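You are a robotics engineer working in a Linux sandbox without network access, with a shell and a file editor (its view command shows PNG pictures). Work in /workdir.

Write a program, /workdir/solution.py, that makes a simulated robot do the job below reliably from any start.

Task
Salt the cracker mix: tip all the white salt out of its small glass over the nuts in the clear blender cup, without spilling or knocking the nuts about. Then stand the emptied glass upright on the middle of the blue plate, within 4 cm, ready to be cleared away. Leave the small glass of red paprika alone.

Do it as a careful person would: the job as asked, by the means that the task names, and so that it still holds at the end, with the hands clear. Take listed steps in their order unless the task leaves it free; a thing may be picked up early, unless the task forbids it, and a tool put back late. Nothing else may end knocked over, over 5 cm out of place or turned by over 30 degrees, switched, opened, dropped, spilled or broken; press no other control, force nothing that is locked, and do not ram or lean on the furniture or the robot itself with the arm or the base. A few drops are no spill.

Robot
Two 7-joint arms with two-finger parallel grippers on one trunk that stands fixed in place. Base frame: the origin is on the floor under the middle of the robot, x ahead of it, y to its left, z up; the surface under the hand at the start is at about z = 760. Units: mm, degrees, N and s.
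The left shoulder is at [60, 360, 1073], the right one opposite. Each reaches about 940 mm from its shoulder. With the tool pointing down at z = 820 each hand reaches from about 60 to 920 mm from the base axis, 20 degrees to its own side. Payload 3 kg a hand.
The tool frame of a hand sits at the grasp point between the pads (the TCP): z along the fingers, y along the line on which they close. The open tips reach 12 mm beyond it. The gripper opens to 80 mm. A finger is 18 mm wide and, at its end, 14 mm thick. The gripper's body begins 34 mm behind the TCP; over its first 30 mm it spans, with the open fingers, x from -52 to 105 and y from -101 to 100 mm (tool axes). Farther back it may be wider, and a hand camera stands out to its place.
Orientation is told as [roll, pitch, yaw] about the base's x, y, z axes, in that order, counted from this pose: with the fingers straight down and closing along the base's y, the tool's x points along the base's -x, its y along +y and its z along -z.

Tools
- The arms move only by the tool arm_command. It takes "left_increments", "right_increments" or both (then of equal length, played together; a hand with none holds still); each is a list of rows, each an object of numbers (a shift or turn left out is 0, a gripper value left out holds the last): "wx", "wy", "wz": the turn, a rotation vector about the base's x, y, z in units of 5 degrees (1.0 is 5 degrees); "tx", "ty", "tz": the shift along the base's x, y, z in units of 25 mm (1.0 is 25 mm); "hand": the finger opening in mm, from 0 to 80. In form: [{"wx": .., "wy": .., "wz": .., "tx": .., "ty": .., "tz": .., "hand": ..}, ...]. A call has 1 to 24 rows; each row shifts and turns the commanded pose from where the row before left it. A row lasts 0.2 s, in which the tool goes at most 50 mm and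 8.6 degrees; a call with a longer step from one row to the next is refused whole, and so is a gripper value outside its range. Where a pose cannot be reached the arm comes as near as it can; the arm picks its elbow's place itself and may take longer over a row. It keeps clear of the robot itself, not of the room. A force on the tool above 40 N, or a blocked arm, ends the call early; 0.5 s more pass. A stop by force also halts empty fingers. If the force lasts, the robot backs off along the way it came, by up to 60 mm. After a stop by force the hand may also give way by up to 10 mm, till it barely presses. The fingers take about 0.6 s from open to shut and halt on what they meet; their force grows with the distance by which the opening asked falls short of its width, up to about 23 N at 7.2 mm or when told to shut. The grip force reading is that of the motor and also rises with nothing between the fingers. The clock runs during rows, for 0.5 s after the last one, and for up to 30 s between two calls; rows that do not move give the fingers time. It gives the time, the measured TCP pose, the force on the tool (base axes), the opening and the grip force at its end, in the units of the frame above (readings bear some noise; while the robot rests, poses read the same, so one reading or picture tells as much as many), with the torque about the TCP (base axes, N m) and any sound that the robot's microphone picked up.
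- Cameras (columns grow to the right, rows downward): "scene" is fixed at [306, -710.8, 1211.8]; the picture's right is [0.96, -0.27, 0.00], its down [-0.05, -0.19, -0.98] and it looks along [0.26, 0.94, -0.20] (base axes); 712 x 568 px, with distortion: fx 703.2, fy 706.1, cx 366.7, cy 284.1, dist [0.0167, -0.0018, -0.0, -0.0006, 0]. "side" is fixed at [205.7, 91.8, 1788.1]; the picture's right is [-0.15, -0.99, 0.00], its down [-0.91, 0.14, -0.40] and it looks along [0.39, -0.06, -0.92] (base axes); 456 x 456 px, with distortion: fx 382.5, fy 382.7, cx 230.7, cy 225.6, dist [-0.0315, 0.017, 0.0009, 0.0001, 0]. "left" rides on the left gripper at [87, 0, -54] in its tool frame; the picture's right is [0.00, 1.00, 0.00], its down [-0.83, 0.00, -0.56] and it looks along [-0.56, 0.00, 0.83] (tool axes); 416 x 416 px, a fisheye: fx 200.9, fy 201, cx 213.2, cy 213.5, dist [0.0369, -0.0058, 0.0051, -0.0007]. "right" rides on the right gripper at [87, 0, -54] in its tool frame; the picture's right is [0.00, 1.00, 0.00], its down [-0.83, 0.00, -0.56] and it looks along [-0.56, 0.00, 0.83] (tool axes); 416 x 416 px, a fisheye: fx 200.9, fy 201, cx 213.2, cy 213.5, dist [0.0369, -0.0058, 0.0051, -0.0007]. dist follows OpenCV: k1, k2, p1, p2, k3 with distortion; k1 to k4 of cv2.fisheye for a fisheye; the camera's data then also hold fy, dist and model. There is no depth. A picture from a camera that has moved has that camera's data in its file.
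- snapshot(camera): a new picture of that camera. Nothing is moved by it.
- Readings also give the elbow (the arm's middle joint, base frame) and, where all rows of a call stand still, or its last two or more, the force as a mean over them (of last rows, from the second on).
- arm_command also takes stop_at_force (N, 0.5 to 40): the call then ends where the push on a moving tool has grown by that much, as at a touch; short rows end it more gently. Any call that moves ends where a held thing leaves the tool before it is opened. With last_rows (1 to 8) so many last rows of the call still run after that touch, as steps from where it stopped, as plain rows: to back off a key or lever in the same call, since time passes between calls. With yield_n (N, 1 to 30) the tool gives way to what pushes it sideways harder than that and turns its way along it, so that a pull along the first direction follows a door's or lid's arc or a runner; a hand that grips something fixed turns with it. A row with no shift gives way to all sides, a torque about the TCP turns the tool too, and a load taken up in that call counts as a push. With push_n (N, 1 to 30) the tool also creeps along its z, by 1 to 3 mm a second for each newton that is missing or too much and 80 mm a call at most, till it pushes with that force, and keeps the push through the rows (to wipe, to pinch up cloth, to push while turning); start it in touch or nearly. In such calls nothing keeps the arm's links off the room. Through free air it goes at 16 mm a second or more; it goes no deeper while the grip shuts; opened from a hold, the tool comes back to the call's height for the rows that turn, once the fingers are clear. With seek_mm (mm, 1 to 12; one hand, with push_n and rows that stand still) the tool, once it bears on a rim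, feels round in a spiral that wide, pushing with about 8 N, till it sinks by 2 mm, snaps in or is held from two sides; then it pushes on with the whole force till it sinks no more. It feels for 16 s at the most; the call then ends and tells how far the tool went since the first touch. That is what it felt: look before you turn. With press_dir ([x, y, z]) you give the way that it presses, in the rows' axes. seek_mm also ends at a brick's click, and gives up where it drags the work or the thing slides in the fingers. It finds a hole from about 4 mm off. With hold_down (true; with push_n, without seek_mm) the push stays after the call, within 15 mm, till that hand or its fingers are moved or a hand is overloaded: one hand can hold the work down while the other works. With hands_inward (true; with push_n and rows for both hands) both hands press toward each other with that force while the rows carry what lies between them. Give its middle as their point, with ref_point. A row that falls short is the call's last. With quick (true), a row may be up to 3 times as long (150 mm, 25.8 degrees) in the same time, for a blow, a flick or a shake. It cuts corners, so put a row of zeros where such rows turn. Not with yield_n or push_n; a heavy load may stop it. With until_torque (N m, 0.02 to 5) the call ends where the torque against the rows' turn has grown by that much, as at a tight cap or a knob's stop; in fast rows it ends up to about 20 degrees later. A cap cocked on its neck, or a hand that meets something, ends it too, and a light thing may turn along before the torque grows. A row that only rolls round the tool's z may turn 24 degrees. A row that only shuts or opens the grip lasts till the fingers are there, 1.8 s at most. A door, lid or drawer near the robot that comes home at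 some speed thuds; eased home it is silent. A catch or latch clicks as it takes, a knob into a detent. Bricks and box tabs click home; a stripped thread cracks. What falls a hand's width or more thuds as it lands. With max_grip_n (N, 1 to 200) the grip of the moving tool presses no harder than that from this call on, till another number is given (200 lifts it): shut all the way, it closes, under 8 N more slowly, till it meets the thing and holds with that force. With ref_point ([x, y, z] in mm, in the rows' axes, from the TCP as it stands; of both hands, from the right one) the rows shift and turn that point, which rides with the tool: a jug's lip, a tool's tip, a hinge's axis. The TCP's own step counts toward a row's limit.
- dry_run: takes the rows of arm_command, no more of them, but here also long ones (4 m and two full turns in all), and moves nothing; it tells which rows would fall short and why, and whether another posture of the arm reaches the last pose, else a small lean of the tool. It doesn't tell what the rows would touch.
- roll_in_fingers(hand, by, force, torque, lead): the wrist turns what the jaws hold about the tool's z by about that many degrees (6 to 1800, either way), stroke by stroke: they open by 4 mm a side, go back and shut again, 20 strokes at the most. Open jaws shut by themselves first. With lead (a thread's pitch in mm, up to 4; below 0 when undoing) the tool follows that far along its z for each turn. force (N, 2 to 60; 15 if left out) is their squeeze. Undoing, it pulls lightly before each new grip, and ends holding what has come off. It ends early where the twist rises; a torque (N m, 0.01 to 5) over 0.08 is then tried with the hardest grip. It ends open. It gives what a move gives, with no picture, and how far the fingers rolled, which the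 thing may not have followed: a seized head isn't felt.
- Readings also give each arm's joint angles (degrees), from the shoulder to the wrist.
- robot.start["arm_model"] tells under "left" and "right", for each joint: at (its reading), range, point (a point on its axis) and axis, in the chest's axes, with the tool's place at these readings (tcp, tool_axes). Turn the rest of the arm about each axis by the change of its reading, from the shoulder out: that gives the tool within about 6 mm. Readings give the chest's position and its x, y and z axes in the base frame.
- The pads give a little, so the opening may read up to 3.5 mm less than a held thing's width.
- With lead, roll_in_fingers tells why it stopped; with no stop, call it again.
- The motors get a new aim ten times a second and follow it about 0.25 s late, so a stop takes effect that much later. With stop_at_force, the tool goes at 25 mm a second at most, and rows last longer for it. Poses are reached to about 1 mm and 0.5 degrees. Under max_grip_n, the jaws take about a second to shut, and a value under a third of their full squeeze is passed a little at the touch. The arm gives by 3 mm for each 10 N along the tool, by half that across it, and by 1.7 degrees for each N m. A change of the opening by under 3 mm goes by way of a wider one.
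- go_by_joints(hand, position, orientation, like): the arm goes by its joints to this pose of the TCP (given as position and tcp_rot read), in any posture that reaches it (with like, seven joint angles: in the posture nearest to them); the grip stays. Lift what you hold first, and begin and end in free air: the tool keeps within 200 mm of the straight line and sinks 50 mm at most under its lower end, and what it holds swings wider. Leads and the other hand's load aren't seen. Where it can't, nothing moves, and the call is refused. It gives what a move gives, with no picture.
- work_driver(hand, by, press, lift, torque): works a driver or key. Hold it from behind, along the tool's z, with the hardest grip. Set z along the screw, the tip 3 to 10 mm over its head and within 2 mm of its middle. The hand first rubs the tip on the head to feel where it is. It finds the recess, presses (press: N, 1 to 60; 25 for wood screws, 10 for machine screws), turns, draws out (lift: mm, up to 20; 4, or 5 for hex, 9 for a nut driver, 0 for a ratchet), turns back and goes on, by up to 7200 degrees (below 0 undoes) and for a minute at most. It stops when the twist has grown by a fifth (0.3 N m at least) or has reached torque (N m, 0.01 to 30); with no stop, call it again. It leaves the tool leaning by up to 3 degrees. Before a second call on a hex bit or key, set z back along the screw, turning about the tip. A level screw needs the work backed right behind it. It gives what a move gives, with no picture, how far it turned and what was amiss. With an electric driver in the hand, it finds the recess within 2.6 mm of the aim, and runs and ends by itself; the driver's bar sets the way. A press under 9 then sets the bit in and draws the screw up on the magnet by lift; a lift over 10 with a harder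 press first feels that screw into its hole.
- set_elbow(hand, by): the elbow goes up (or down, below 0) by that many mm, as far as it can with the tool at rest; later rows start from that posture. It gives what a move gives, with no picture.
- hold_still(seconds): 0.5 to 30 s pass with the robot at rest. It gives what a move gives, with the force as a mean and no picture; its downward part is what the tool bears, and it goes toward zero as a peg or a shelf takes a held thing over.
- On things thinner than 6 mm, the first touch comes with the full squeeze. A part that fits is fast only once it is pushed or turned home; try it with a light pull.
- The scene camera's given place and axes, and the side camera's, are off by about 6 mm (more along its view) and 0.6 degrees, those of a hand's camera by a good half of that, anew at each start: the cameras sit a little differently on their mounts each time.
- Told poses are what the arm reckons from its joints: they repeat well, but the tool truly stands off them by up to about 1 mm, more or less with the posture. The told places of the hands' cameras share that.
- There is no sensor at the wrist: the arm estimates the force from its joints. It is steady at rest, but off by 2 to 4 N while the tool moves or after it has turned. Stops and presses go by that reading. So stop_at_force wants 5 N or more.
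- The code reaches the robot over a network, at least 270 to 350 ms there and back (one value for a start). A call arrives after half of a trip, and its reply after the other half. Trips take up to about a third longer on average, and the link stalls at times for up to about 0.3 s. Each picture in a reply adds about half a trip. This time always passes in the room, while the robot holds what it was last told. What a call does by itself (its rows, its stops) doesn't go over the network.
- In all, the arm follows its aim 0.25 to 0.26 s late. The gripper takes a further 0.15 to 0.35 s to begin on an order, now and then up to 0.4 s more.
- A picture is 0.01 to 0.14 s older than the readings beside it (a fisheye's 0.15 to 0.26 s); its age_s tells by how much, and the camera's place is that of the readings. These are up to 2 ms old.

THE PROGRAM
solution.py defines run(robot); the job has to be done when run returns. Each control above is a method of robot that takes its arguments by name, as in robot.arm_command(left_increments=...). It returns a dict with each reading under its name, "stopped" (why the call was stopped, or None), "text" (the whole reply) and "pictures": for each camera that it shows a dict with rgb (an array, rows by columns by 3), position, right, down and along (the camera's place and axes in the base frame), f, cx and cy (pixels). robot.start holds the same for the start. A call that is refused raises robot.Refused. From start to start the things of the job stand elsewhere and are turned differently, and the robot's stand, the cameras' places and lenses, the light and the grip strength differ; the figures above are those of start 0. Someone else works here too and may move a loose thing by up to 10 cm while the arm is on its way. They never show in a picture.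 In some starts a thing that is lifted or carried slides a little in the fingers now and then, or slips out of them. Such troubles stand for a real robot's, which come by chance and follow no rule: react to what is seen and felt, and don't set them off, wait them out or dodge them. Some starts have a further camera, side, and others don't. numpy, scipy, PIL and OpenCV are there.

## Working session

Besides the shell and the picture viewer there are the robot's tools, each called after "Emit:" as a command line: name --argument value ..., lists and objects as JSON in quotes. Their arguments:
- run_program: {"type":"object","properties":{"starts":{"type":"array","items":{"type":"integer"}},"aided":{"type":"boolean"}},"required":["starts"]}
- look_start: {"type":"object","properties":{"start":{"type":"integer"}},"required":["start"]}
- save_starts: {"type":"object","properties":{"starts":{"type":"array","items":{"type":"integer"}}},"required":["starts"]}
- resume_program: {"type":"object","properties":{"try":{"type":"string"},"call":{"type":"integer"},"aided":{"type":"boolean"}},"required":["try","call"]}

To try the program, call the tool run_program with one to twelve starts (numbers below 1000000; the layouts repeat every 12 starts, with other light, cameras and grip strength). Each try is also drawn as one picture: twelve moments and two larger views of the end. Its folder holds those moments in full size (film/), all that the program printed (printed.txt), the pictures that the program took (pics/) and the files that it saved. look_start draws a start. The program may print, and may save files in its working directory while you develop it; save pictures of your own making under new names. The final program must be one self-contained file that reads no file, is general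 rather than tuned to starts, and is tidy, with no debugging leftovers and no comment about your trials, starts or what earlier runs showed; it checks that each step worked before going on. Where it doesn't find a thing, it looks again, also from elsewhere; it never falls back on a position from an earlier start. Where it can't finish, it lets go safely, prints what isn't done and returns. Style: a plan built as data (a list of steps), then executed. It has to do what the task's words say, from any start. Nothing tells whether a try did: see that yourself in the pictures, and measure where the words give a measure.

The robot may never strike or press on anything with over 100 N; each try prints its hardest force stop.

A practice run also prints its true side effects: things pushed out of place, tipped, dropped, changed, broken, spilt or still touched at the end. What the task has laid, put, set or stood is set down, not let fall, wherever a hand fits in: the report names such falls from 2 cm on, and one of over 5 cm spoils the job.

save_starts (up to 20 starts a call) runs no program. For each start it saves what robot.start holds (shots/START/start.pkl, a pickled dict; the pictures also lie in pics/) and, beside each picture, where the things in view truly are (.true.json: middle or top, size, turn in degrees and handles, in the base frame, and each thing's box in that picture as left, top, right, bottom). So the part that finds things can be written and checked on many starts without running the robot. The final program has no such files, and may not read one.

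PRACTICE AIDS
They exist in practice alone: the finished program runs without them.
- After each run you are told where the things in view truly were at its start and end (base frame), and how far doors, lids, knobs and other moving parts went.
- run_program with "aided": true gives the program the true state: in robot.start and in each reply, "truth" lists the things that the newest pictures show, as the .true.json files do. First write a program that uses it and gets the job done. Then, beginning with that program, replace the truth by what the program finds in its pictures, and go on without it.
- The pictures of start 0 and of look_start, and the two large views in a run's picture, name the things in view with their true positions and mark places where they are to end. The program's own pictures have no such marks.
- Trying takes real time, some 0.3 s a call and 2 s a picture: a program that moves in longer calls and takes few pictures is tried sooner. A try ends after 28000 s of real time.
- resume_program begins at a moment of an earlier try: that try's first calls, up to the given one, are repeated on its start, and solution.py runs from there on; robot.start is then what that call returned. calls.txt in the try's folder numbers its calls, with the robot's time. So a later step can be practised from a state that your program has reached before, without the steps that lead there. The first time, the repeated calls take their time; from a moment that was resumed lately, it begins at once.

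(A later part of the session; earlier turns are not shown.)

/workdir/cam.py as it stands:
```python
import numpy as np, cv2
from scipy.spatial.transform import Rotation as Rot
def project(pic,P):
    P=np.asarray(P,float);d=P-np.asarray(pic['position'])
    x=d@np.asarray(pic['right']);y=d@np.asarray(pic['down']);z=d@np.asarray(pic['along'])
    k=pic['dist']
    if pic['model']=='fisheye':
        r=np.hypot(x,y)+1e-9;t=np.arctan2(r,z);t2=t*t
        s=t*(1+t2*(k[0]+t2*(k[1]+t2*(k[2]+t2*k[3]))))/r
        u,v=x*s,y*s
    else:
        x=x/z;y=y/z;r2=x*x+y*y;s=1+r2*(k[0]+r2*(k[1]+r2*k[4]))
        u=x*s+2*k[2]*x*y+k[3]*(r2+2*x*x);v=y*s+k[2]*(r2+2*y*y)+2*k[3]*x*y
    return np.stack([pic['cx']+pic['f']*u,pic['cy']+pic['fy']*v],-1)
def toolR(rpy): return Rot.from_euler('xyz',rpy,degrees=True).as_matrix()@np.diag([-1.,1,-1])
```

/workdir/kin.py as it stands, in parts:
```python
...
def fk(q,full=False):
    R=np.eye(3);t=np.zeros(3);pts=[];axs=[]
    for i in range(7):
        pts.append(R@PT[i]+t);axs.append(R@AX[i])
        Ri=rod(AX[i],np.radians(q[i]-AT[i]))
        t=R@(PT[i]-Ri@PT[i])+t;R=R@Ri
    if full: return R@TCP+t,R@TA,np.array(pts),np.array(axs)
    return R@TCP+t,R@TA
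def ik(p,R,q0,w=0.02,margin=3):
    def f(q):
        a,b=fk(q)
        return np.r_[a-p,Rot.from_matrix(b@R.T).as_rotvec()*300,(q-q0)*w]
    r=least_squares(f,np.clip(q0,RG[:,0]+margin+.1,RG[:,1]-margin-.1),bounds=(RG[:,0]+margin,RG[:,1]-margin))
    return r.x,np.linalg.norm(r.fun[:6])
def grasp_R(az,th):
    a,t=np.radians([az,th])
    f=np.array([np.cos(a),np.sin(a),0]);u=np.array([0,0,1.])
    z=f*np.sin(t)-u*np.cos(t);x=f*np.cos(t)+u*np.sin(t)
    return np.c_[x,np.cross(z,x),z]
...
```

View /workdir/runs/002_start8/film.png

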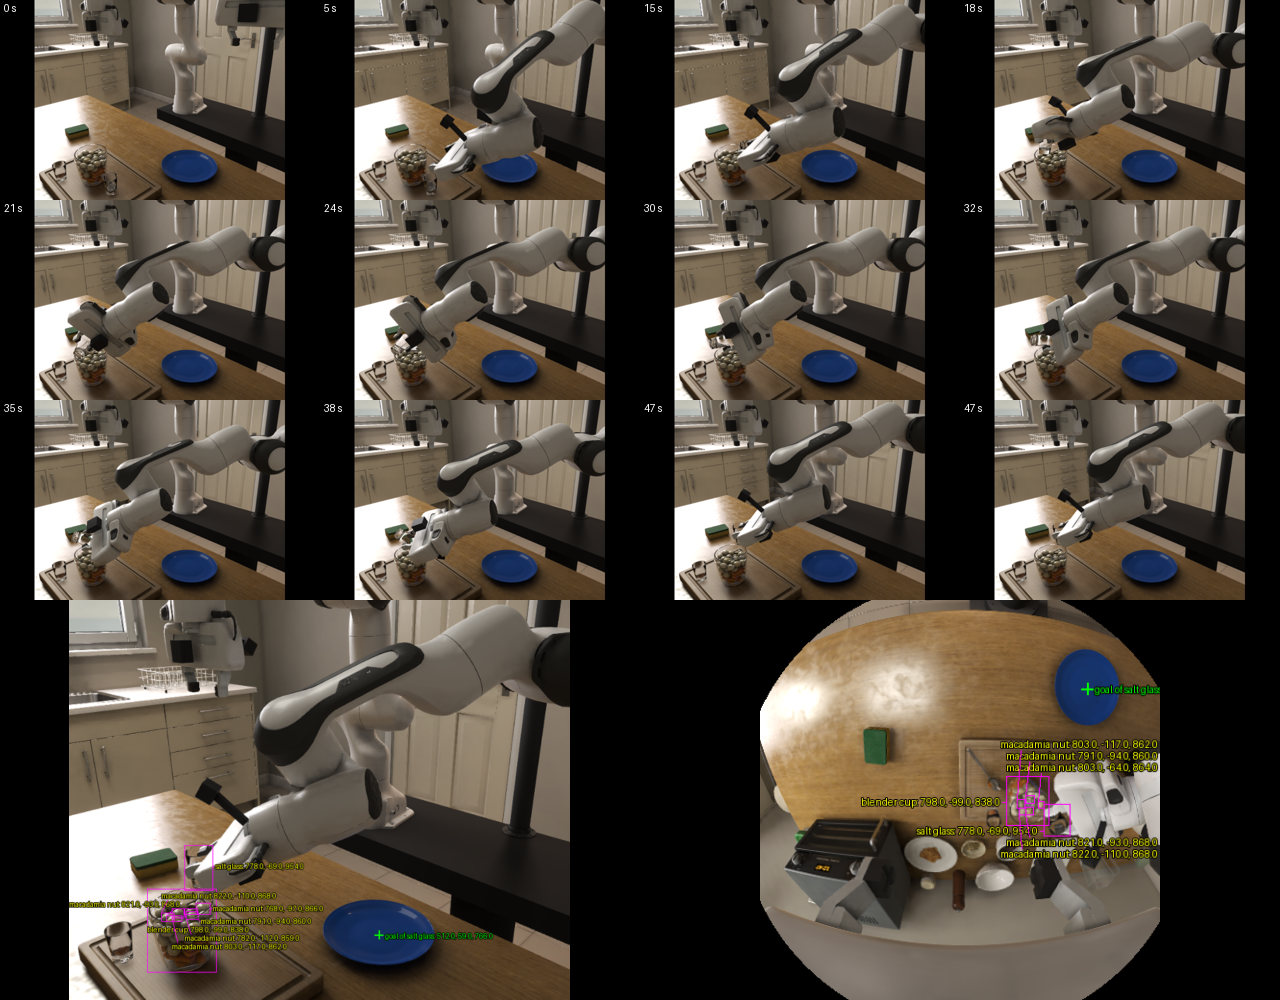

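```bash
cd /workdir && cat > logm.py <<'E'
import pickle, cv2, numpy as np, sys
log=pickle.load(open(sys.argv[1]+'/log.pkl','rb'));cam=sys.argv[2];cols=int(sys.argv[3])
ims=[]
for tag,c,r in log:
    if c!=cam: continue
    im=r['pictures'][c]['rgb'][:,:,::-1].copy()
    cv2.putText(im,tag,(5,25),0,0.7,(0,255,255),2);ims.append(im)
while len(ims)%cols: ims.append(np.zeros_like(ims[0]))
cv2.imwrite('v/z.png',np.vstack([np.hstack(ims[i:i+cols]) for i in range(0,len(ims),cols)]))
E
python3 logm.py runs/002_start8 left 5
```

```text
(no output)
```

View /workdir/v/z.png

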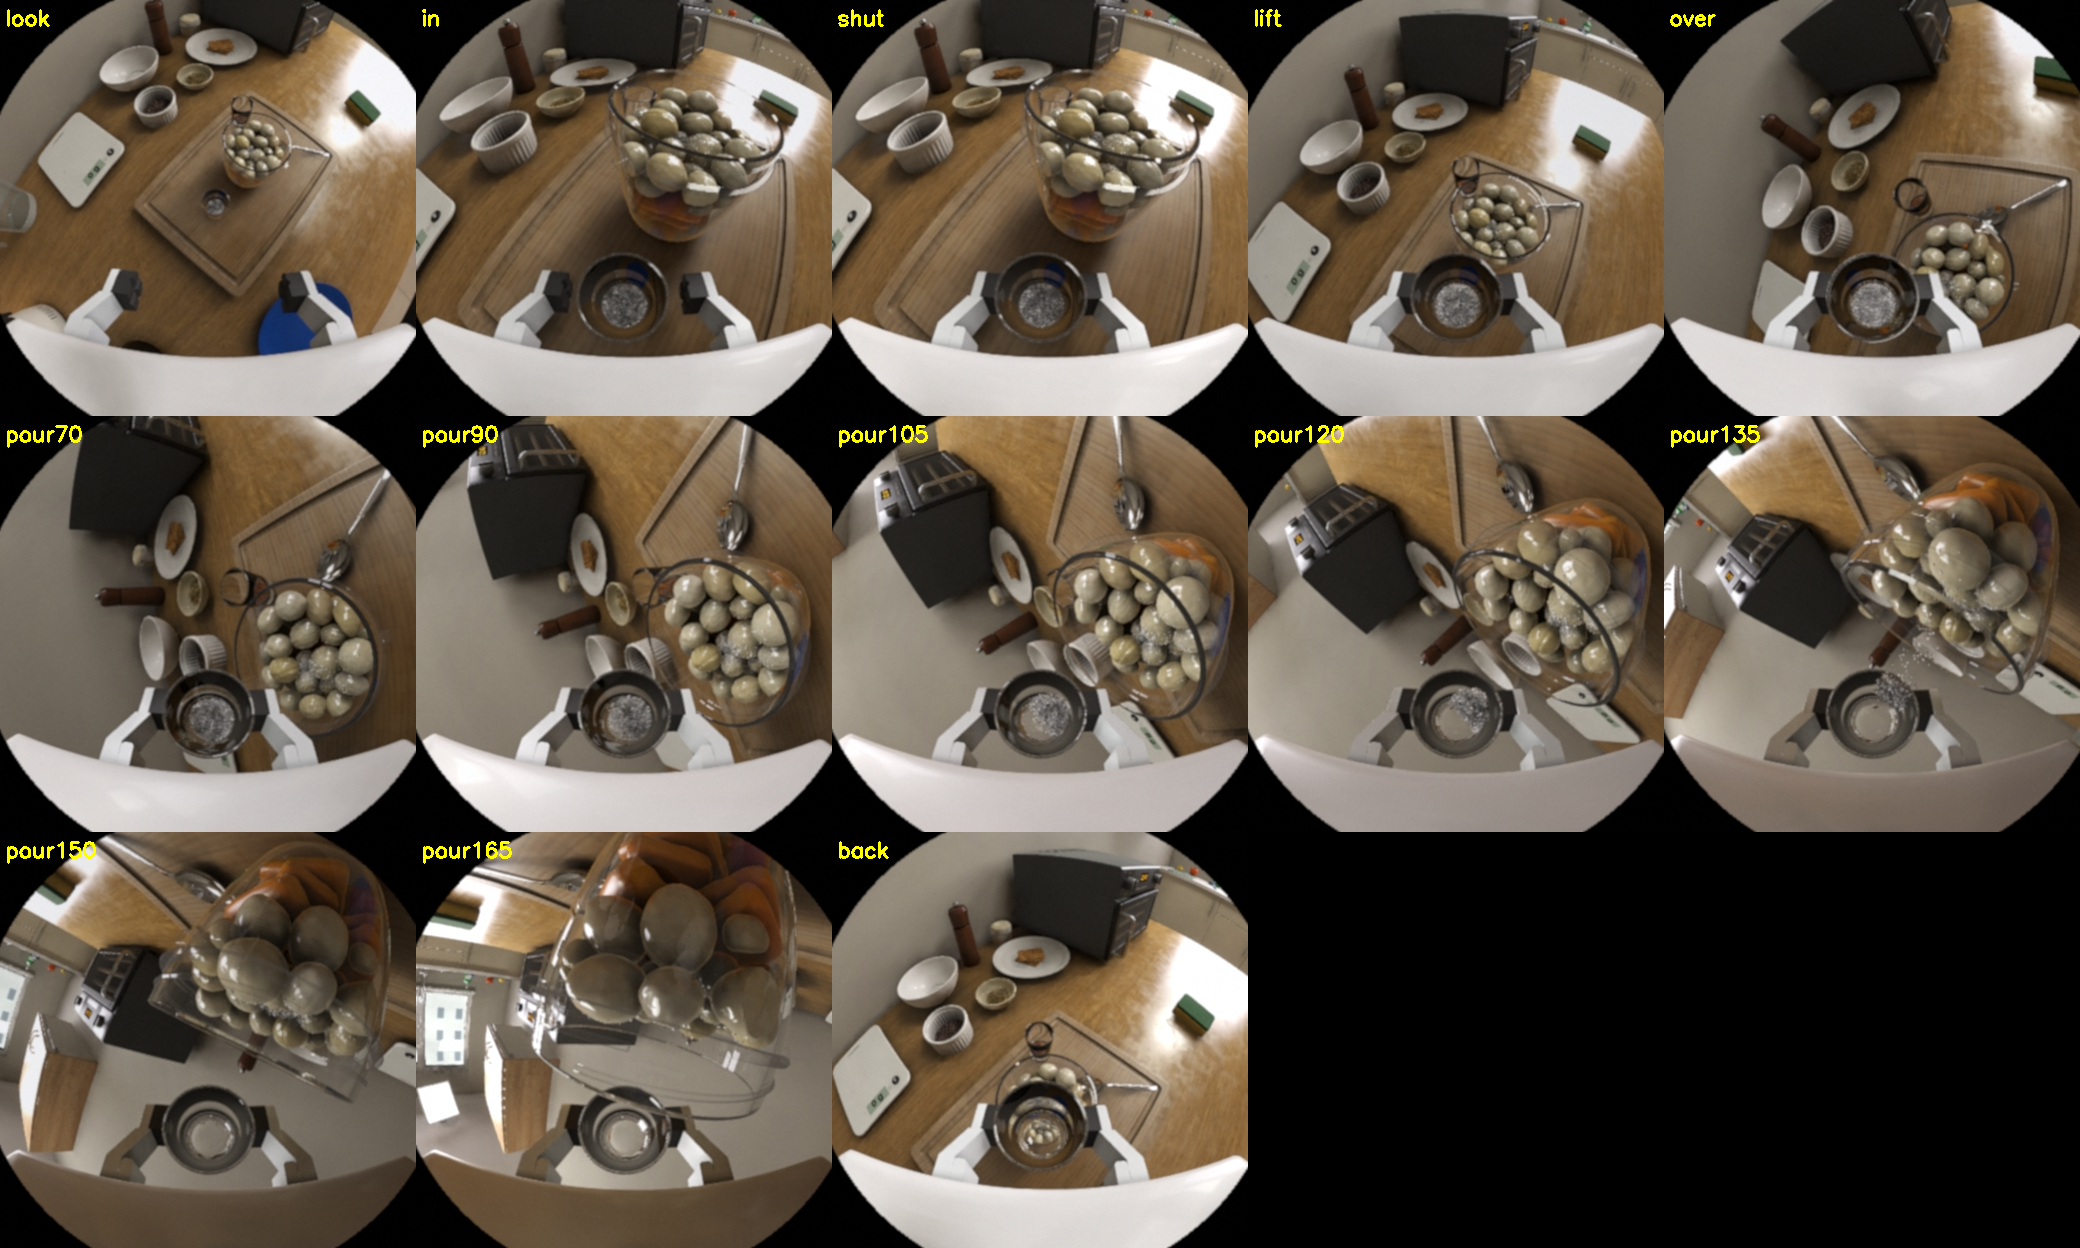

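```bash
cd /workdir && cat > t5.py <<'E'
import pickle, cv2, numpy as np
log=pickle.load(open('runs/002_start8/log.pkl','rb'))
D={(t,c):r['pictures'][c] for t,c,r in log}
def crop(im,cx,cy,w,s): return cv2.resize(cv2.getRectSubPix(np.ascontiguousarray(im[:,:,::-1]),(w,w),(cx,cy)),(s,s),interpolation=cv2.INTER_CUBIC)
a=[crop(D[t,'left']['rgb'],225,265,170,510) for t in ('pour135','pour150','pour165')]
b=[crop(D['pour135','scene']['rgb'],165,420,170,510),crop(D['back','scene']['rgb'],165,460,170,510),crop(D['look','left']['rgb'],235,175,170,510)]
cv2.imwrite('v/z.png',np.vstack([np.hstack(a),np.hstack(b)]))
E
python3 t5.py; cat runs/002_start8/calls.txt | head -20
```

```text
1 3.0 s go_by_joints
2 3.3 s snapshot
3 5.2 s arm_command
4 7.1 s arm_command
5 8.9 s arm_command
6 9.3 s snapshot
7 9.8 s snapshot
8 11.8 s arm_command
9 12.1 s snapshot
10 14.7 s arm_command
11 15.0 s snapshot
12 17.1 s arm_command
13 17.4 s snapshot
14 17.9 s snapshot
15 20.6 s arm_command
16 20.9 s snapshot
17 21.4 s snapshot
18 23.6 s arm_command
19 23.9 s snapshot
20 24.4 s snapshot
```

View /workdir/v/z.png

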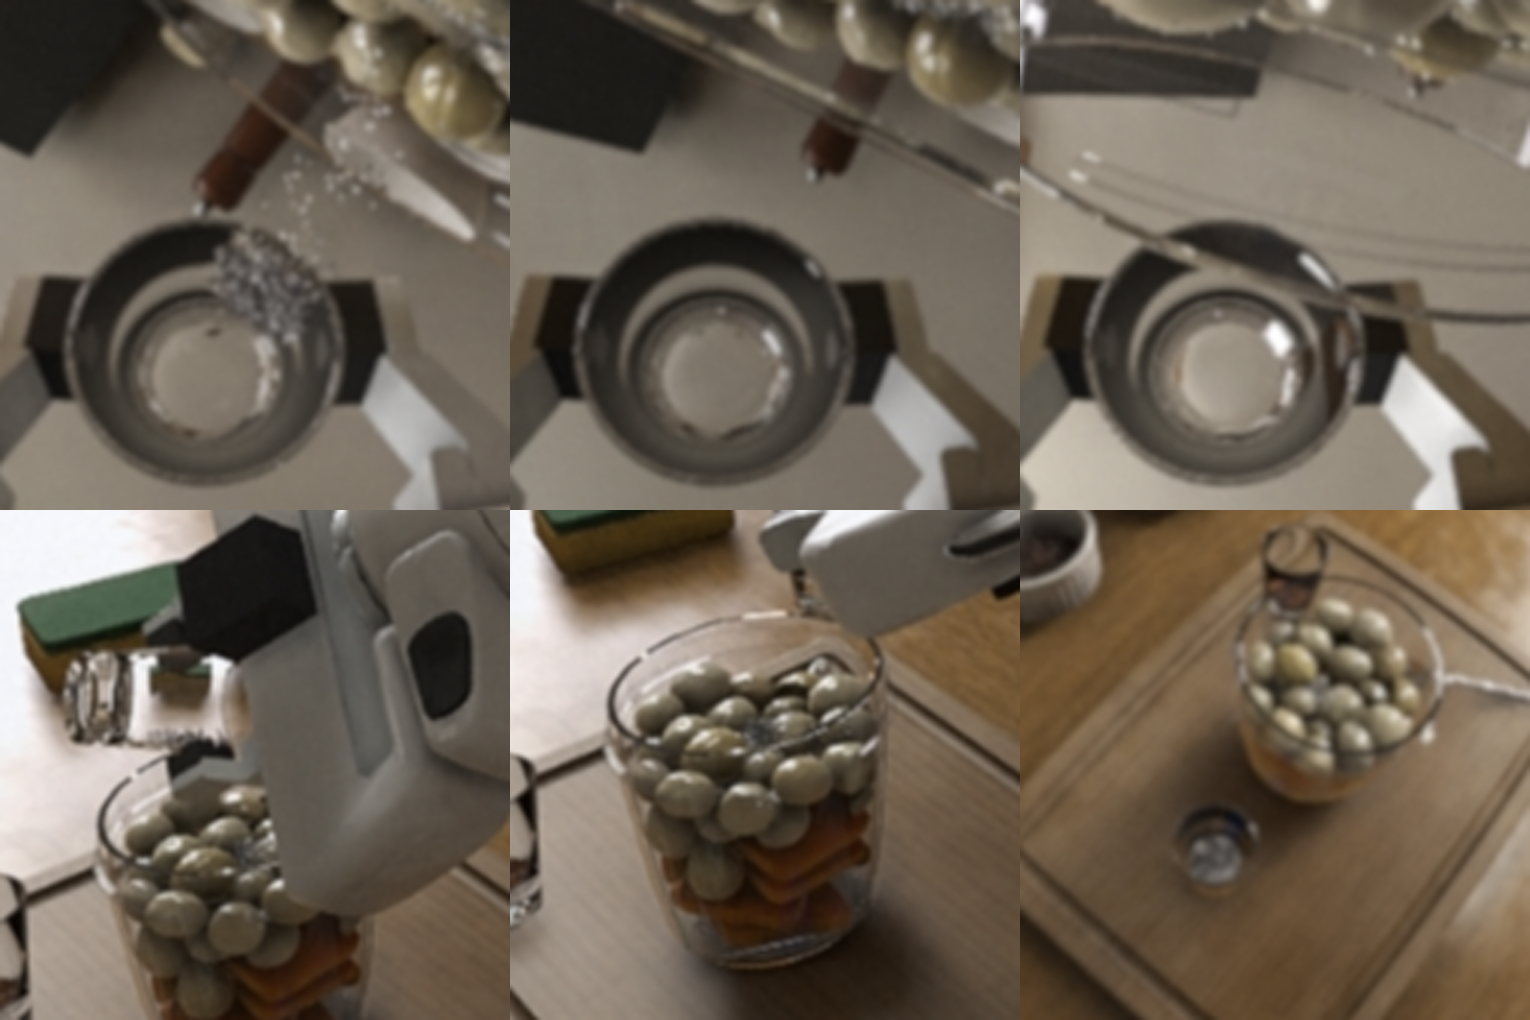

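```bash
cd /workdir && cat > t6.py <<'E'
from kin import *
import json,glob
np.set_printoptions(precision=0,suppress=True,linewidth=200)
PL=[]
for s in range(12):
    p=None
    for ss in (s,s+12):
      for f in glob.glob(f'shots/{ss}/pics/*.true.json'):
        for t in json.load(open(f))['things']:
            if t['name']=='side plate': p=t.get('top',t.get('centre'))[:2]
    PL.append(p)
print(PL)
for pl in [(443,107),(477,379),(512,-60),(400,430),(420,0),(600,200)]:
  sd=np.degrees(np.arctan2(pl[1]-360,pl[0]-60))
  for inw in (30,45,60):
    q=np.array([30,46,3,77,114,17,55.]);p0=np.array([778,-68,965.]);a0=-50;az=sd-inw;em=0
    for t in np.linspace(0,1,8):
        q,e=ik(p0+(np.array([*pl,965])-p0)*t,grasp_R(a0+(az-a0)*t,66),q);em=max(em,e)
    for z in (920,870,808):
        q,e=ik(np.array([*pl,z]),grasp_R(az,66),q);em=max(em,e)
    _,_,pts,_=fk(q,True)
    print(pl,'inward',inw,'az %.0f'%az,'err %.1f'%em,q,'wrist',pts[4],'elbow',pts[3])
E
python3 t6.py
cat > t7.py <<'E'
from cam import *
import pickle
ims=[]
for s in range(12):
    st=pickle.load(open(f'shots/{s}/start.pkl','rb'));pic=st['pictures']['left']
    p=np.array(st['left_position']);R=toolR(st['left_tcp_rot'])
    print(s,np.round((pic['position']-p)@R,1),np.round(pic['along']@R,3),pic['f'],pic['cx'],pic['cy'])
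    im=cv2.resize(pic['rgb'][240:370,60:370,::-1],None,fx=2,fy=2,interpolation=cv2.INTER_CUBIC)
    for sg in (1,-1):
        C=np.array([[9,40*sg,12],[-9,40*sg,12],[-9,40*sg,-8],[9,40*sg,-8],[9,40*sg,12],[9,54*sg,12],[9,54*sg,-8],[9,40*sg,-8]])
        U=(project(pic,p+C@R.T)-[60,240]+.5)*2-.5
        cv2.polylines(im,[np.round(U*16).astype(np.int32)],False,(0,255,255),1,cv2.LINE_AA,4)
    ims.append(im)
cv2.imwrite('v/z.png',np.vstack([np.hstack(ims[i:i+3]) for i in range(0,12,3)]))
E
python3 t7.py
```

```text
[[448.0, 185.0], [511.0, -88.0], [477.0, 379.0], [443.0, 107.0], [502.0, -38.0], [454.0, 132.0], [545.0, -51.0], [520.0, -109.0], [512.0, 59.0], [452.0, 58.0], [480.0, 180.0], [525.0, -162.0]]
(443, 107) inward 30 az -63 err 0.0 [ 23.  21.  -1. 151. 135.  60.   7.] wrist [365. 240. 972.] elbow [ 235.  289. 1339.]
(443, 107) inward 45 az -78 err 0.0 [ 18.  23.  -1. 146. 114.  61.  11.] wrist [396. 254. 971.] elbow [ 249.  299. 1333.]
(443, 107) inward 60 az -93 err 0.0 [ 15.  25.  -0. 141.  95.  64.  15.] wrist [429. 263. 970.] elbow [ 263.  306. 1323.]
(477, 379) inward 30 az -27 err 0.0 [  6.  19. -21. 158. 136.  67.   8.] wrist [335. 438. 972.] elbow [ 238.  370. 1346.]
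(477, 379) inward 45 az -42 err 0.0 [ -0.  21. -20. 153. 116.  69.  10.] wrist [353. 471. 971.] elbow [ 246.  388. 1340.]
(477, 379) inward 60 az -57 err 0.0 [ -4.  24. -19. 147.  97.  72.  12.] wrist [378. 499. 971.] elbow [ 256.  401. 1331.]
(512, -60) inward 30 az -73 err 0.0 [ 30.  34.   6. 122. 133.  46.  16.] wrist [443.  81. 969.] elbow [ 268.  229. 1288.]
(512, -60) inward 45 az -88 err 0.0 [ 26.  36.   8. 119. 110.  51.  24.] wrist [471.  95. 966.] elbow [ 283.  240. 1279.]
(512, -60) inward 60 az -103 err 0.0 [ 24.  39.   7. 114.  91.  58.  30.] wrist [504. 104. 962.] elbow [ 298.  245. 1265.]
(400, 430) inward 30 az -18 err 0.0 [  73.  -40. -120.  163.  126.   37.  -25.] wrist [263. 515. 965.] elbow [  60.  605. 1288.]
(400, 430) inward 45 az -33 err 11.1 [  4.  20. -36. 163. 114.  76.   6.] wrist [267. 507. 972.] elbow [ 233.  398. 1348.]
(400, 430) inward 60 az -48 err 0.0 [-11.  20. -26. 157.  95.  74.   6.] wrist [291. 539. 972.] elbow [ 229.  428. 1344.]
(420, 0) inward 30 az -75 err 0.0 [ 29.  25.   5. 142. 135.  55.   9.] wrist [368. 145. 972.] elbow [ 236.  252. 1326.]
(420, 0) inward 45 az -90 err 0.0 [ 25.  27.   6. 138. 113.  57.  14.] wrist [398. 154. 970.] elbow [ 251.  261. 1318.]
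(420, 0) inward 60 az -105 err 0.0 [ 23.  29.   6. 133.  94.  60.  19.] wrist [432. 158. 968.] elbow [ 266.  265. 1308.]
(600, 200) inward 30 az -47 err 0.0 [ 15.  29.  -6. 133. 136.  54.  16.] wrist [476. 296. 969.] elbow [ 280.  311. 1309.]
(600, 200) inward 45 az -62 err 0.0 [ 10.  31.  -5. 129. 115.  58.  21.] wrist [498. 322. 967.] elbow [ 291.  327. 1301.]
(600, 200) inward 60 az -77 err 0.0 [  7.  34.  -5. 124.  96.  64.  25.] wrist [527. 344. 965.] elbow [ 304.  338. 1288.]
0 [ 86.7   0.7 -53.9] [-0.562 -0.001  0.827] 200.9 213.2 213.5
1 [ 86.8   0.5 -53.7] [-0.563  0.001  0.826] 200.9 213.2 213.5
2 [ 86.7  -0.2 -53.1] [-0.561 -0.001  0.827] 200.9 213.2 213.5
3 [ 86.3   0.1 -53.5] [-0.561  0.001  0.828] 200.9 213.2 213.5
4 [ 86.7   0.4 -53.2] [-0.562 -0.     0.828] 200.9 213.2 213.5
5 [ 86.7   0.3 -53.8] [-0.562 -0.     0.828] 200.9 213.2 213.5
6 [ 87.    0.3 -53.9] [-0.562  0.     0.827] 200.9 213.2 213.5
7 [ 86.2  -0.1 -53.5] [-0.563  0.     0.827] 200.9 213.2 213.5
8 [ 86.7  -0.4 -53.8] [-0.561  0.     0.828] 200.9 213.2 213.5
9 [ 87.   -0.5 -54.3] [-0.562 -0.001  0.827] 200.9 213.2 213.5
10 [ 87.1  -0.2 -53.7] [-0.563  0.001  0.827] 200.9 213.2 213.5
11 [ 86.5   0.5 -53.5] [-0.562 -0.001  0.827] 200.9 213.2 213.5
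```

View /workdir/v/z.png

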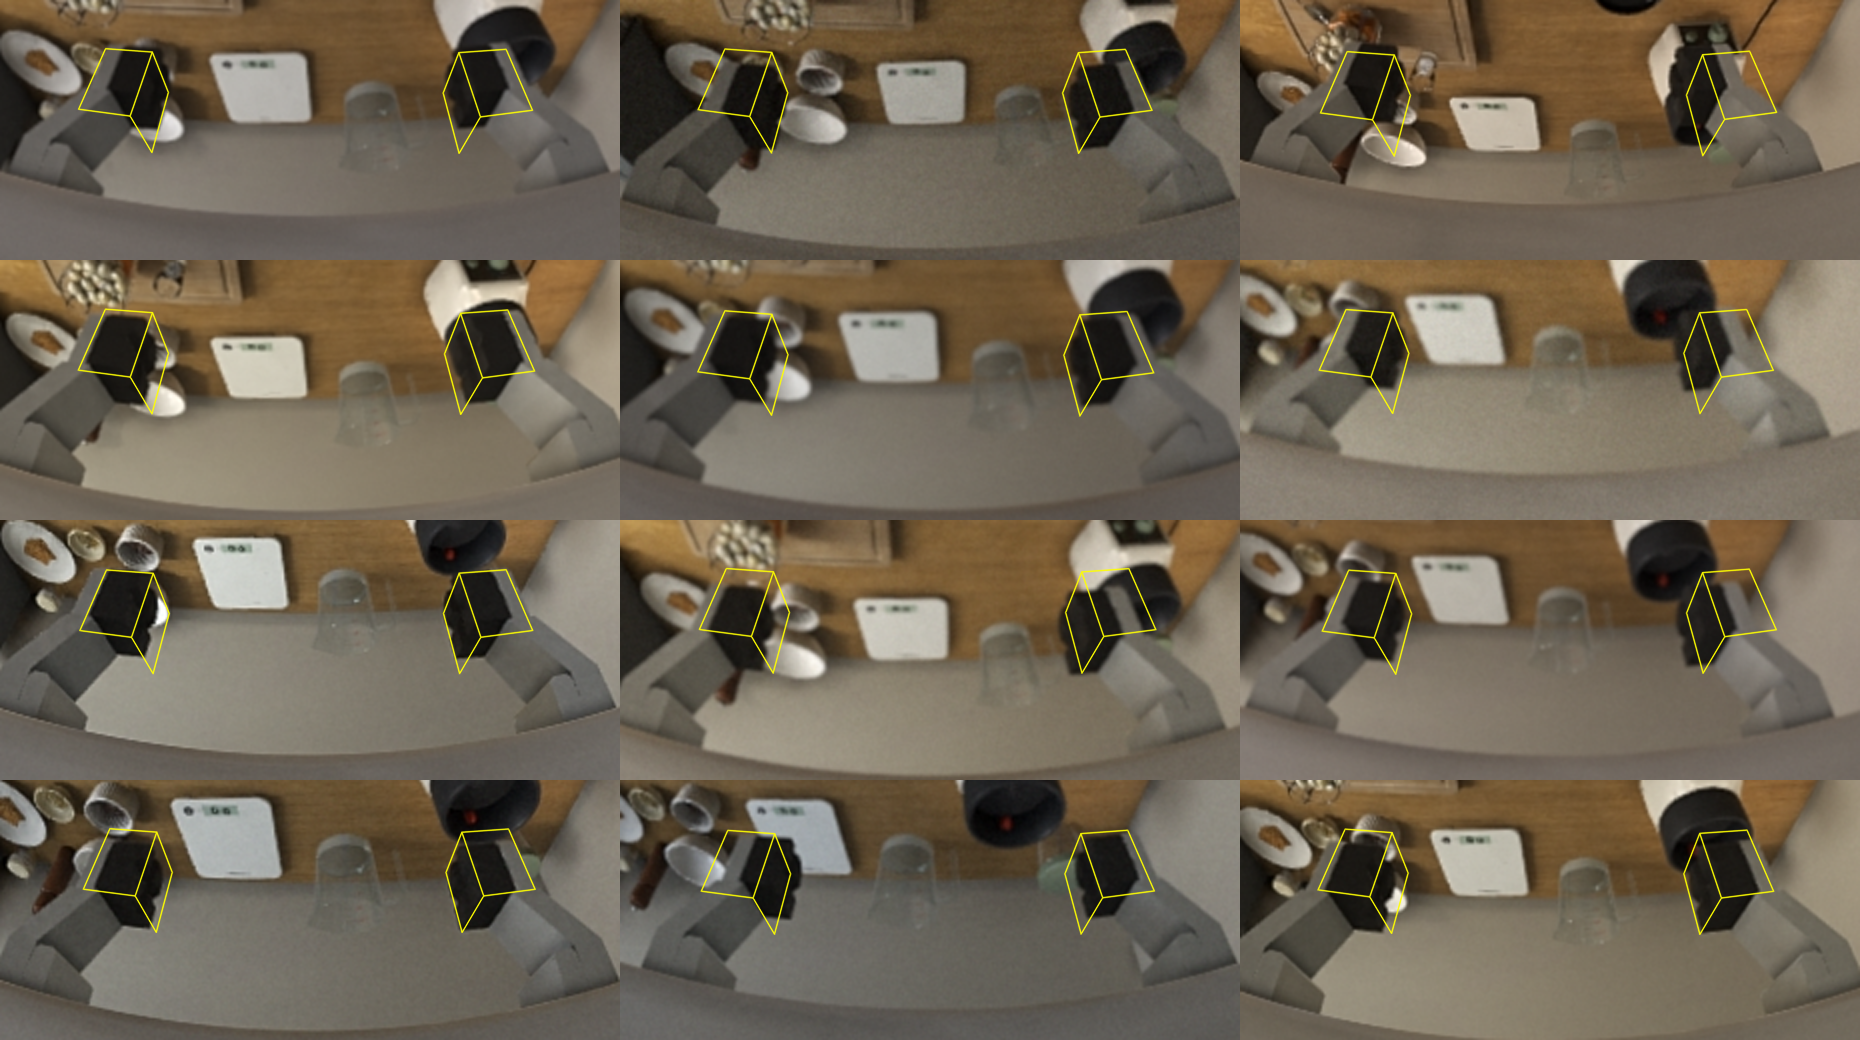

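```bash
cd /workdir && cat > solution.py <<'E'
import numpy as np, pickle
from scipy.spatial.transform import Rotation as Rot

SHOULDER=np.array([60,360,1073.]);UP=np.array([0,0,1.])
DOWN=24; H=14
def Rz(a): return Rot.from_euler('z',a,degrees=True).as_matrix()
def heading(az): return np.array([np.cos(np.radians(az)),np.sin(np.radians(az)),0])
def bearing(p): return np.degrees(np.arctan2(p[1]-SHOULDER[1],p[0]-SHOULDER[0]))
def aim(az,down,roll=0):
    e=np.radians(down);f=heading(az)
    z=f*np.cos(e)-UP*np.sin(e);x=f*np.sin(e)+UP*np.cos(e)
    return np.c_[x,np.cross(z,x),z]@Rz(roll)
FLIP=np.diag([-1.,1,-1])
def box(lo,hi,s=6):
    g=np.meshgrid(*[np.linspace(a,b,max(2,int(np.ceil((b-a)/s))+1)) for a,b in zip(lo,hi)],indexing='ij')
    P=np.stack(g,-1).reshape(-1,3)
    return P[((P==lo)|(P==hi)).any(1)]
def hand_pts(w):
    h=w/2
    F=np.vstack([box([-9,h,-10],[9,h+14,12],4),box([-10,h+6,-36],[10,h+26,-10],4)])
    return np.vstack([box([-22,-102,-105],[22,102,-34]),box([-52,-21,-84],[-22,21,-43]),box([76,-14,-82],[110,14,-46]),F,F*[1,-1,1]])
def cup_dist(P,c):
    r=np.hypot(P[:,0]-c[0],P[:,1]-c[1]);z=P[:,2]
    rad=52-(888-np.minimum(z,888))*0.12
    return (np.hypot(np.maximum(r-rad,0),np.maximum(z-888,0))+np.minimum(np.maximum(r-rad,z-888),0)).min()
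def slack(p,R):
    d=p-SHOULDER;a=d@R[:,2]
    return 719-np.hypot(a-207,np.sqrt(d@d-a*a)-88)
def plan(g,c):
    best=None;Hd=hand_pts(58)
    for inw in range(10,80,2):
        az=bearing(g)-inw;R=aim(az,DOWN);f=heading(az);P=np.array([g[0],g[1],844-H])-2*f
        path=[P-20*f+105*UP,P-35*f+8*UP,P]
        m=slack(P,R)
        if m<3: continue
        cl=min(cup_dist(Hd@R.T+path[i]+(path[i+1]-path[i])*t,c) for i in (0,1) for t in np.linspace(0,1,8))
        sc=min(cl,22)+.5*min(m,12)-.05*abs(inw-35)
        if best is None or sc>best[0]: best=(sc,az,cl,m,path,R)
    return best
class A:
    def __init__(s,robot):
        s.r=robot;s.last=robot.start;s.truth={};s.log=[];s.note(robot.start);s.log.append(('start','left',robot.start,robot.start))
    def tr(s,r):
        for t in r.get('truth',[]) or []:
            if 'nut' not in t['name']: s.truth.setdefault(t['name'],{}).update(t)
    def note(s,r,tag=None):
        s.last=r;s.tr(r)
        if tag: s.out(tag,'t',r['clock'],r['left_position'],'q',np.round(r['left_joint angles']).astype(int).tolist(),'w',r['left_grip_width'],r['left_grip_force'],'F',r['left_wrist_force'],r['stopped'],[k for k in r if 'sound' in k],[l for l in r['text'].split('\n') if not l.startswith(('left','right','chest','clock'))])
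    def out(s,*a):
        with open('dbg.txt','a') as f: print(*a,file=f)
    def pose(s):
        return np.array(s.last['left_position']),Rot.from_euler('xyz',s.last['left_tcp_rot'],degrees=True).as_matrix()@FLIP
    def rows(s,poses,mm=30,deg=7,hand=None):
        p,R=s.pose();rows=[]
        for q,Q in poses:
            d=q-p;w=np.degrees(Rot.from_matrix(Q@R.T).as_rotvec())
            n=max(1,int(np.ceil(max(np.linalg.norm(d)/mm,np.linalg.norm(w)/deg))))
            row=dict(zip(('tx','ty','tz','wx','wy','wz'),map(float,np.r_[d/n/25,w/n/5])))
            if hand is not None: row['hand']=hand
            rows+=[row]*n;p,R=q,Q
        return rows
    def go(s,tag,poses,mm=30,deg=7,hand=None,**k):
        rows=s.rows(poses,mm,deg,hand)
        for i in range(0,len(rows),24):
            s.note(s.r.arm_command(left_increments=rows[i:i+24],**k),tag)
        p,R=s.pose();s.out('    miss',np.round(p-poses[-1][0],1),round(np.degrees(Rot.from_matrix(R@poses[-1][1].T).magnitude()),1))
    def snap(s,tag,*cams):
        for c in cams or ['left']:
            r=s.r.snapshot(camera=c);s.log.append((tag,c,r,s.last));s.tr(r)
        p,R=s.pose();t=s.truth['salt glass']
        s.out('    ',tag,'glass',t['centre'],t['tilt'],'in tool',np.round((t['centre']-p)@R,1),'cup',s.truth['blender cup']['centre'],'plate',s.truth.get('side plate',{}).get('top'))
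    def g(s): return np.array(s.truth['salt glass']['centre'])
    def c(s): return np.array(s.truth['blender cup']['centre'])
def run(robot):
    a=A(robot)
    try: job(a,robot)
    finally: pickle.dump(a.log,open('log.pkl','wb'))
def job(a,robot):
    R=aim(-50,50);p=np.array([690,90,1040])
    a.note(robot.go_by_joints(hand='left',position=p.tolist(),orientation=Rot.from_matrix(R@FLIP).as_euler('xyz',degrees=True).tolist(),like=[25,25,-5,105,75,25,85]),'survey')
    a.snap('survey')
    for attempt in range(4):
        g,c=a.g(),a.c()
        if a.truth['salt glass']['tilt']>10: return
        b=plan(g,c)
        if b is None: print('no grasp',g,c);return
        sc,az,cl,m,path,R=b;print('az %.0f clear %.1f slack %.1f'%(az,cl,m))
        if cl<4: return
        d=robot.dry_run(left_increments=a.rows([(q,R) for q in path],1000,1000));a.out('DRY',{k:v for k,v in d.items() if k!='truth'})
        ok=True
        for tag,q,mm in zip(('hover','low','in'),path,(35,20,10)):
            a.go(tag,[(q,R)],mm=mm,hand=58);a.snap(tag)
            if np.linalg.norm(a.g()-g)>4 or np.linalg.norm(a.c()-c)>4:
                print('moved at',tag,a.g()-g,a.c()-c);ok=False
                if tag!='hover': a.go('up',[(path[1],R),(path[0],R)])
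                break
        if not ok: continue
        a.note(robot.arm_command(left_increments=[{'hand':0}]),'shut')
        P=path[2];f=heading(az)
        a.go('lift',[(P+12*UP,R),(P+125*UP-15*f,R)],mm=14)
        a.snap('lift')
        if a.last['left_grip_width']>25: break
        print('lost at lift');a.snap('lost','scene');a.go('open',[(path[0],R)],hand=58);a.snap('again')
    u=R.T@UP
    def pour(down,roll,zl):
        c=a.c();Q=aim(bearing(c)-16,down,roll);U=Q@u;hd=np.array([U[0],U[1],0]);hd/=np.linalg.norm(hd)
        tau=np.arccos(U[2]);lip=H*U+20*(hd*np.cos(tau)-UP*np.sin(tau))
        return np.array([c[0],c[1],888+zl])-8*hd-lip,Q
    c=a.c();az=bearing(c)-16
    near=(np.array([c[0],c[1],965])-75*heading(az),aim(az,DOWN))
    a.go('near',[near],mm=25);a.snap('near')
    a.go('tilt',[pour(30,25,68),pour(35,70,40)],mm=20);a.snap('tilt')
    a.go('tilt2',[pour(35,90,32),pour(35,105,28)],deg=6)
    a.go('pour',[pour(35,120,25),pour(33,135,22),pour(29,150,20),pour(24,158,20)],deg=2.5)
    a.note(robot.hold_still(seconds=1.0));a.snap('poured')
    a.go('back',[pour(*x) for x in [(29,150,24),(35,120,30),(35,90,36),(35,70,44),(30,25,72)]]+[near],deg=8)
    a.snap('back')
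    t=np.array(a.truth['side plate']['top']);az=bearing(t)-45;R=aim(az,DOWN);f=heading(az)
    a.go('carry',[(np.array([t[0],t[1],965])-70*f,R)],mm=40);a.snap('plate')
    t=np.array(a.truth['side plate']['top'])
    a.go('above',[(t+(42+45)*UP,R)],mm=25);a.snap('above')
    t=np.array(a.truth['side plate']['top'])
    a.go('near',[(t+(42+8)*UP,R)],mm=12)
    a.go('touch',[(t+(42-6)*UP,R)],mm=1,stop_at_force=6);a.snap('touch')
    a.note(robot.arm_command(left_increments=[{'hand':70}]),'open')
    p,R=a.pose()
    a.go('away',[(p-35*f+10*UP,R),(p-35*f+120*UP,R)],mm=20);a.snap('end')
E
cp solution.py collect.py
```

```text
(no output)
```

Emit:
run_program --starts '[4,2,11]' --aided true

```text
start 4: the program ran to its end; ended at 53 s after 32 calls; force stops 0; side effects: none; picture: runs/003_start4/film.png
truly, at the start (base frame, mm): salt glass middle [878.0, -9.0, 816.0], turned -146.0 degrees; blender cup middle [848.0, -99.0, 838.0], turned -90.0 degrees; side plate top [502.0, -38.0, 766.0], turned 175.0 degrees; macadamia nut middle [820.0, -121.0, 861.0], turned 117.0 degrees; blender beater middle [760.0, 320.0, 788.0], turned to -0.0 degrees (shut 0.0, open 360.0); macadamia nut middle [818.0, -97.0, 867.0], turned 6.0 degrees; black blender lid middle [760.0, 320.0, 783.0], turned -70.0 degrees; macadamia nut middle [824.0, -81.0, 865.0], turned 160.0 degrees; macadamia nut middle [838.0, -132.0, 862.0], turned 95.0 degrees; macadamia nut middle [836.0, -68.0, 861.0], turned 24.0 degrees; macadamia nut middle [854.0, -136.0, 871.0], turned 177.0 degrees
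truly, at the end (base frame, mm): salt glass middle [502.0, -41.0, 794.0], turned -166.0 degrees; blender cup middle [848.0, -99.0, 838.0], turned -90.0 degrees; side plate top [502.0, -38.0, 766.0], turned 175.0 degrees; side plate middle [502.0, -38.0, 770.0], turned 175.0 degrees; macadamia nut middle [818.0, -97.0, 866.0], turned 7.0 degrees; macadamia nut middle [824.0, -80.0, 865.0], turned 161.0 degrees; macadamia nut middle [836.0, -68.0, 860.0], turned 24.0 degrees; macadamia nut middle [820.0, -121.0, 860.0], turned 117.0 degrees; macadamia nut middle [832.0, -112.0, 859.0], turned 165.0 degrees; macadamia nut middle [842.0, -78.0, 853.0], turned 10.0 degrees; macadamia nut middle [841.0, -94.0, 860.0], turned 29.0 degrees; macadamia nut middle [853.0, -64.0, 864.0], turned 174.0 degrees; macadamia nut middle [838.0, -132.0, 862.0], turned 100.0 degrees; macadamia nut middle [858.0, -83.0, 860.0], turned 39.0 degrees; macadamia nut middle [853.0, -117.0, 862.0], turned 31.0 degrees; pepper piece middle [857.0, -109.0, 846.0], turned 20.0 degrees
truly, parts that move: blender beater turns from 0 (shut) to 360 (open) degrees: -0 at the start, -0 to -0 on the way, -0 at the end
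az -60 clear 12.3 slack 9.4

start 2: the program ran to its end; ended at 56 s after 33 calls; force stops 0; side effects: none; picture: runs/003_start2/film.png
truly, at the start (base frame, mm): salt glass middle [881.0, 53.0, 816.0], turned 34.0 degrees; blender cup middle [798.0, -49.0, 838.0], turned -90.0 degrees; side plate top [477.0, 379.0, 766.0], turned 82.0 degrees; macadamia nut middle [768.0, -47.0, 867.0], turned 6.0 degrees; macadamia nut middle [770.0, -71.0, 861.0], turned 117.0 degrees; macadamia nut middle [774.0, -31.0, 865.0], turned 160.0 degrees; macadamia nut middle [788.0, -82.0, 862.0], turned 95.0 degrees; macadamia nut middle [782.0, -61.0, 859.0], turned 166.0 degrees; macadamia nut middle [804.0, -86.0, 871.0], turned 177.0 degrees; macadamia nut middle [791.0, -44.0, 860.0], turned 30.0 degrees; macadamia nut middle [802.0, -66.0, 862.0], turned 25.0 degrees; macadamia nut middle [786.0, -18.0, 861.0], turned 24.0 degrees; macadamia nut middle [824.0, -81.0, 870.0], turned 39.0 degrees; side plate middle [477.0, 379.0, 770.0], turned 82.0 degrees; macadamia nut middle [792.0, -27.0, 854.0], turned 9.0 degrees; macadamia nut middle [822.0, -60.0, 868.0], turned -2.0 degrees
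truly, at the end (base frame, mm): salt glass middle [479.0, 378.0, 794.0], turned 52.0 degrees; blender cup middle [798.0, -49.0, 838.0], turned -90.0 degrees; side plate top [477.0, 379.0, 766.0], turned 82.0 degrees; side plate middle [477.0, 379.0, 770.0], turned 82.0 degrees; blender beater middle [710.0, 370.0, 788.0], turned to -0.0 degrees (shut 0.0, open 360.0); black blender lid middle [710.0, 370.0, 783.0], turned -70.0 degrees; wooden spatula middle [670.0, 640.0, 766.0], turned -82.0 degrees; macadamia nut middle [768.0, -47.0, 866.0], turned 6.0 degrees; macadamia nut middle [770.0, -71.0, 860.0], turned 117.0 degrees; macadamia nut middle [774.0, -30.0, 865.0], turned 161.0 degrees; macadamia nut middle [788.0, -82.0, 862.0], turned 96.0 degrees; pulse button middle [817.0, 483.0, 804.0], slid to -0.0 (shut 0.0, open 3.0); macadamia nut middle [782.0, -62.0, 859.0], turned 166.0 degrees; macadamia nut middle [804.0, -86.0, 871.0], turned 178.0 degrees; blender switch middle [809.0, 527.0, 804.0], turned to 0.0 degrees (shut 0.0, open 60.0); macadamia nut middle [791.0, -44.0, 860.0], turned 29.0 degrees
truly, parts that move: blender beater turns from 0 (shut) to 360 (open) degrees: -0 at the start, -0 to -0 on the way, -0 at the end; pulse button slides from 0 (shut) to 3 (open) mm: -0 at the start, -0 to -0 on the way, -0 at the end; blender switch turns from 0 (shut) to 60 (open) degrees: 0 at the start, 0 to 0 on the way, 0 at the end
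az -59 clear 22.1 slack 27.4

start 11: the program ran to its end; ended at 54 s after 32 calls; force stops 0; side effects: none; picture: runs/003_start11/film.png
truly, at the start (base frame, mm): salt glass middle [792.0, -58.0, 816.0], turned 155.0 degrees; blender cup middle [798.0, -149.0, 838.0], turned -90.0 degrees; side plate top [525.0, -162.0, 766.0], turned -4.0 degrees
truly, at the end (base frame, mm): salt glass middle [525.0, -164.0, 794.0], turned 125.0 degrees; blender cup middle [798.0, -149.0, 838.0], turned -90.0 degrees; side plate top [525.0, -162.0, 766.0], turned -4.0 degrees; side plate middle [525.0, -162.0, 770.0], turned -4.0 degrees; macadamia nut middle [768.0, -147.0, 866.0], turned 7.0 degrees; macadamia nut middle [774.0, -130.0, 865.0], turned 162.0 degrees; macadamia nut middle [770.0, -171.0, 860.0], turned 117.0 degrees; macadamia nut middle [782.0, -162.0, 859.0], turned 165.0 degrees; macadamia nut middle [786.0, -118.0, 860.0], turned 24.0 degrees; macadamia nut middle [791.0, -144.0, 860.0], turned 30.0 degrees; macadamia nut middle [788.0, -182.0, 862.0], turned 99.0 degrees; macadamia nut middle [792.0, -128.0, 853.0], turned 10.0 degrees; macadamia nut middle [803.0, -114.0, 864.0], turned 174.0 degrees; macadamia nut middle [803.0, -167.0, 862.0], turned 31.0 degrees; macadamia nut middle [808.0, -133.0, 860.0], turned 39.0 degrees; macadamia nut middle [804.0, -186.0, 871.0], turned 179.0 degrees
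truly, parts that move: blender beater turns from 0 (shut) to 360 (open) degrees: -0 at the start, -0 to -0 on the way, -0 at the end
az -64 clear 26.2 slack 63.8
```

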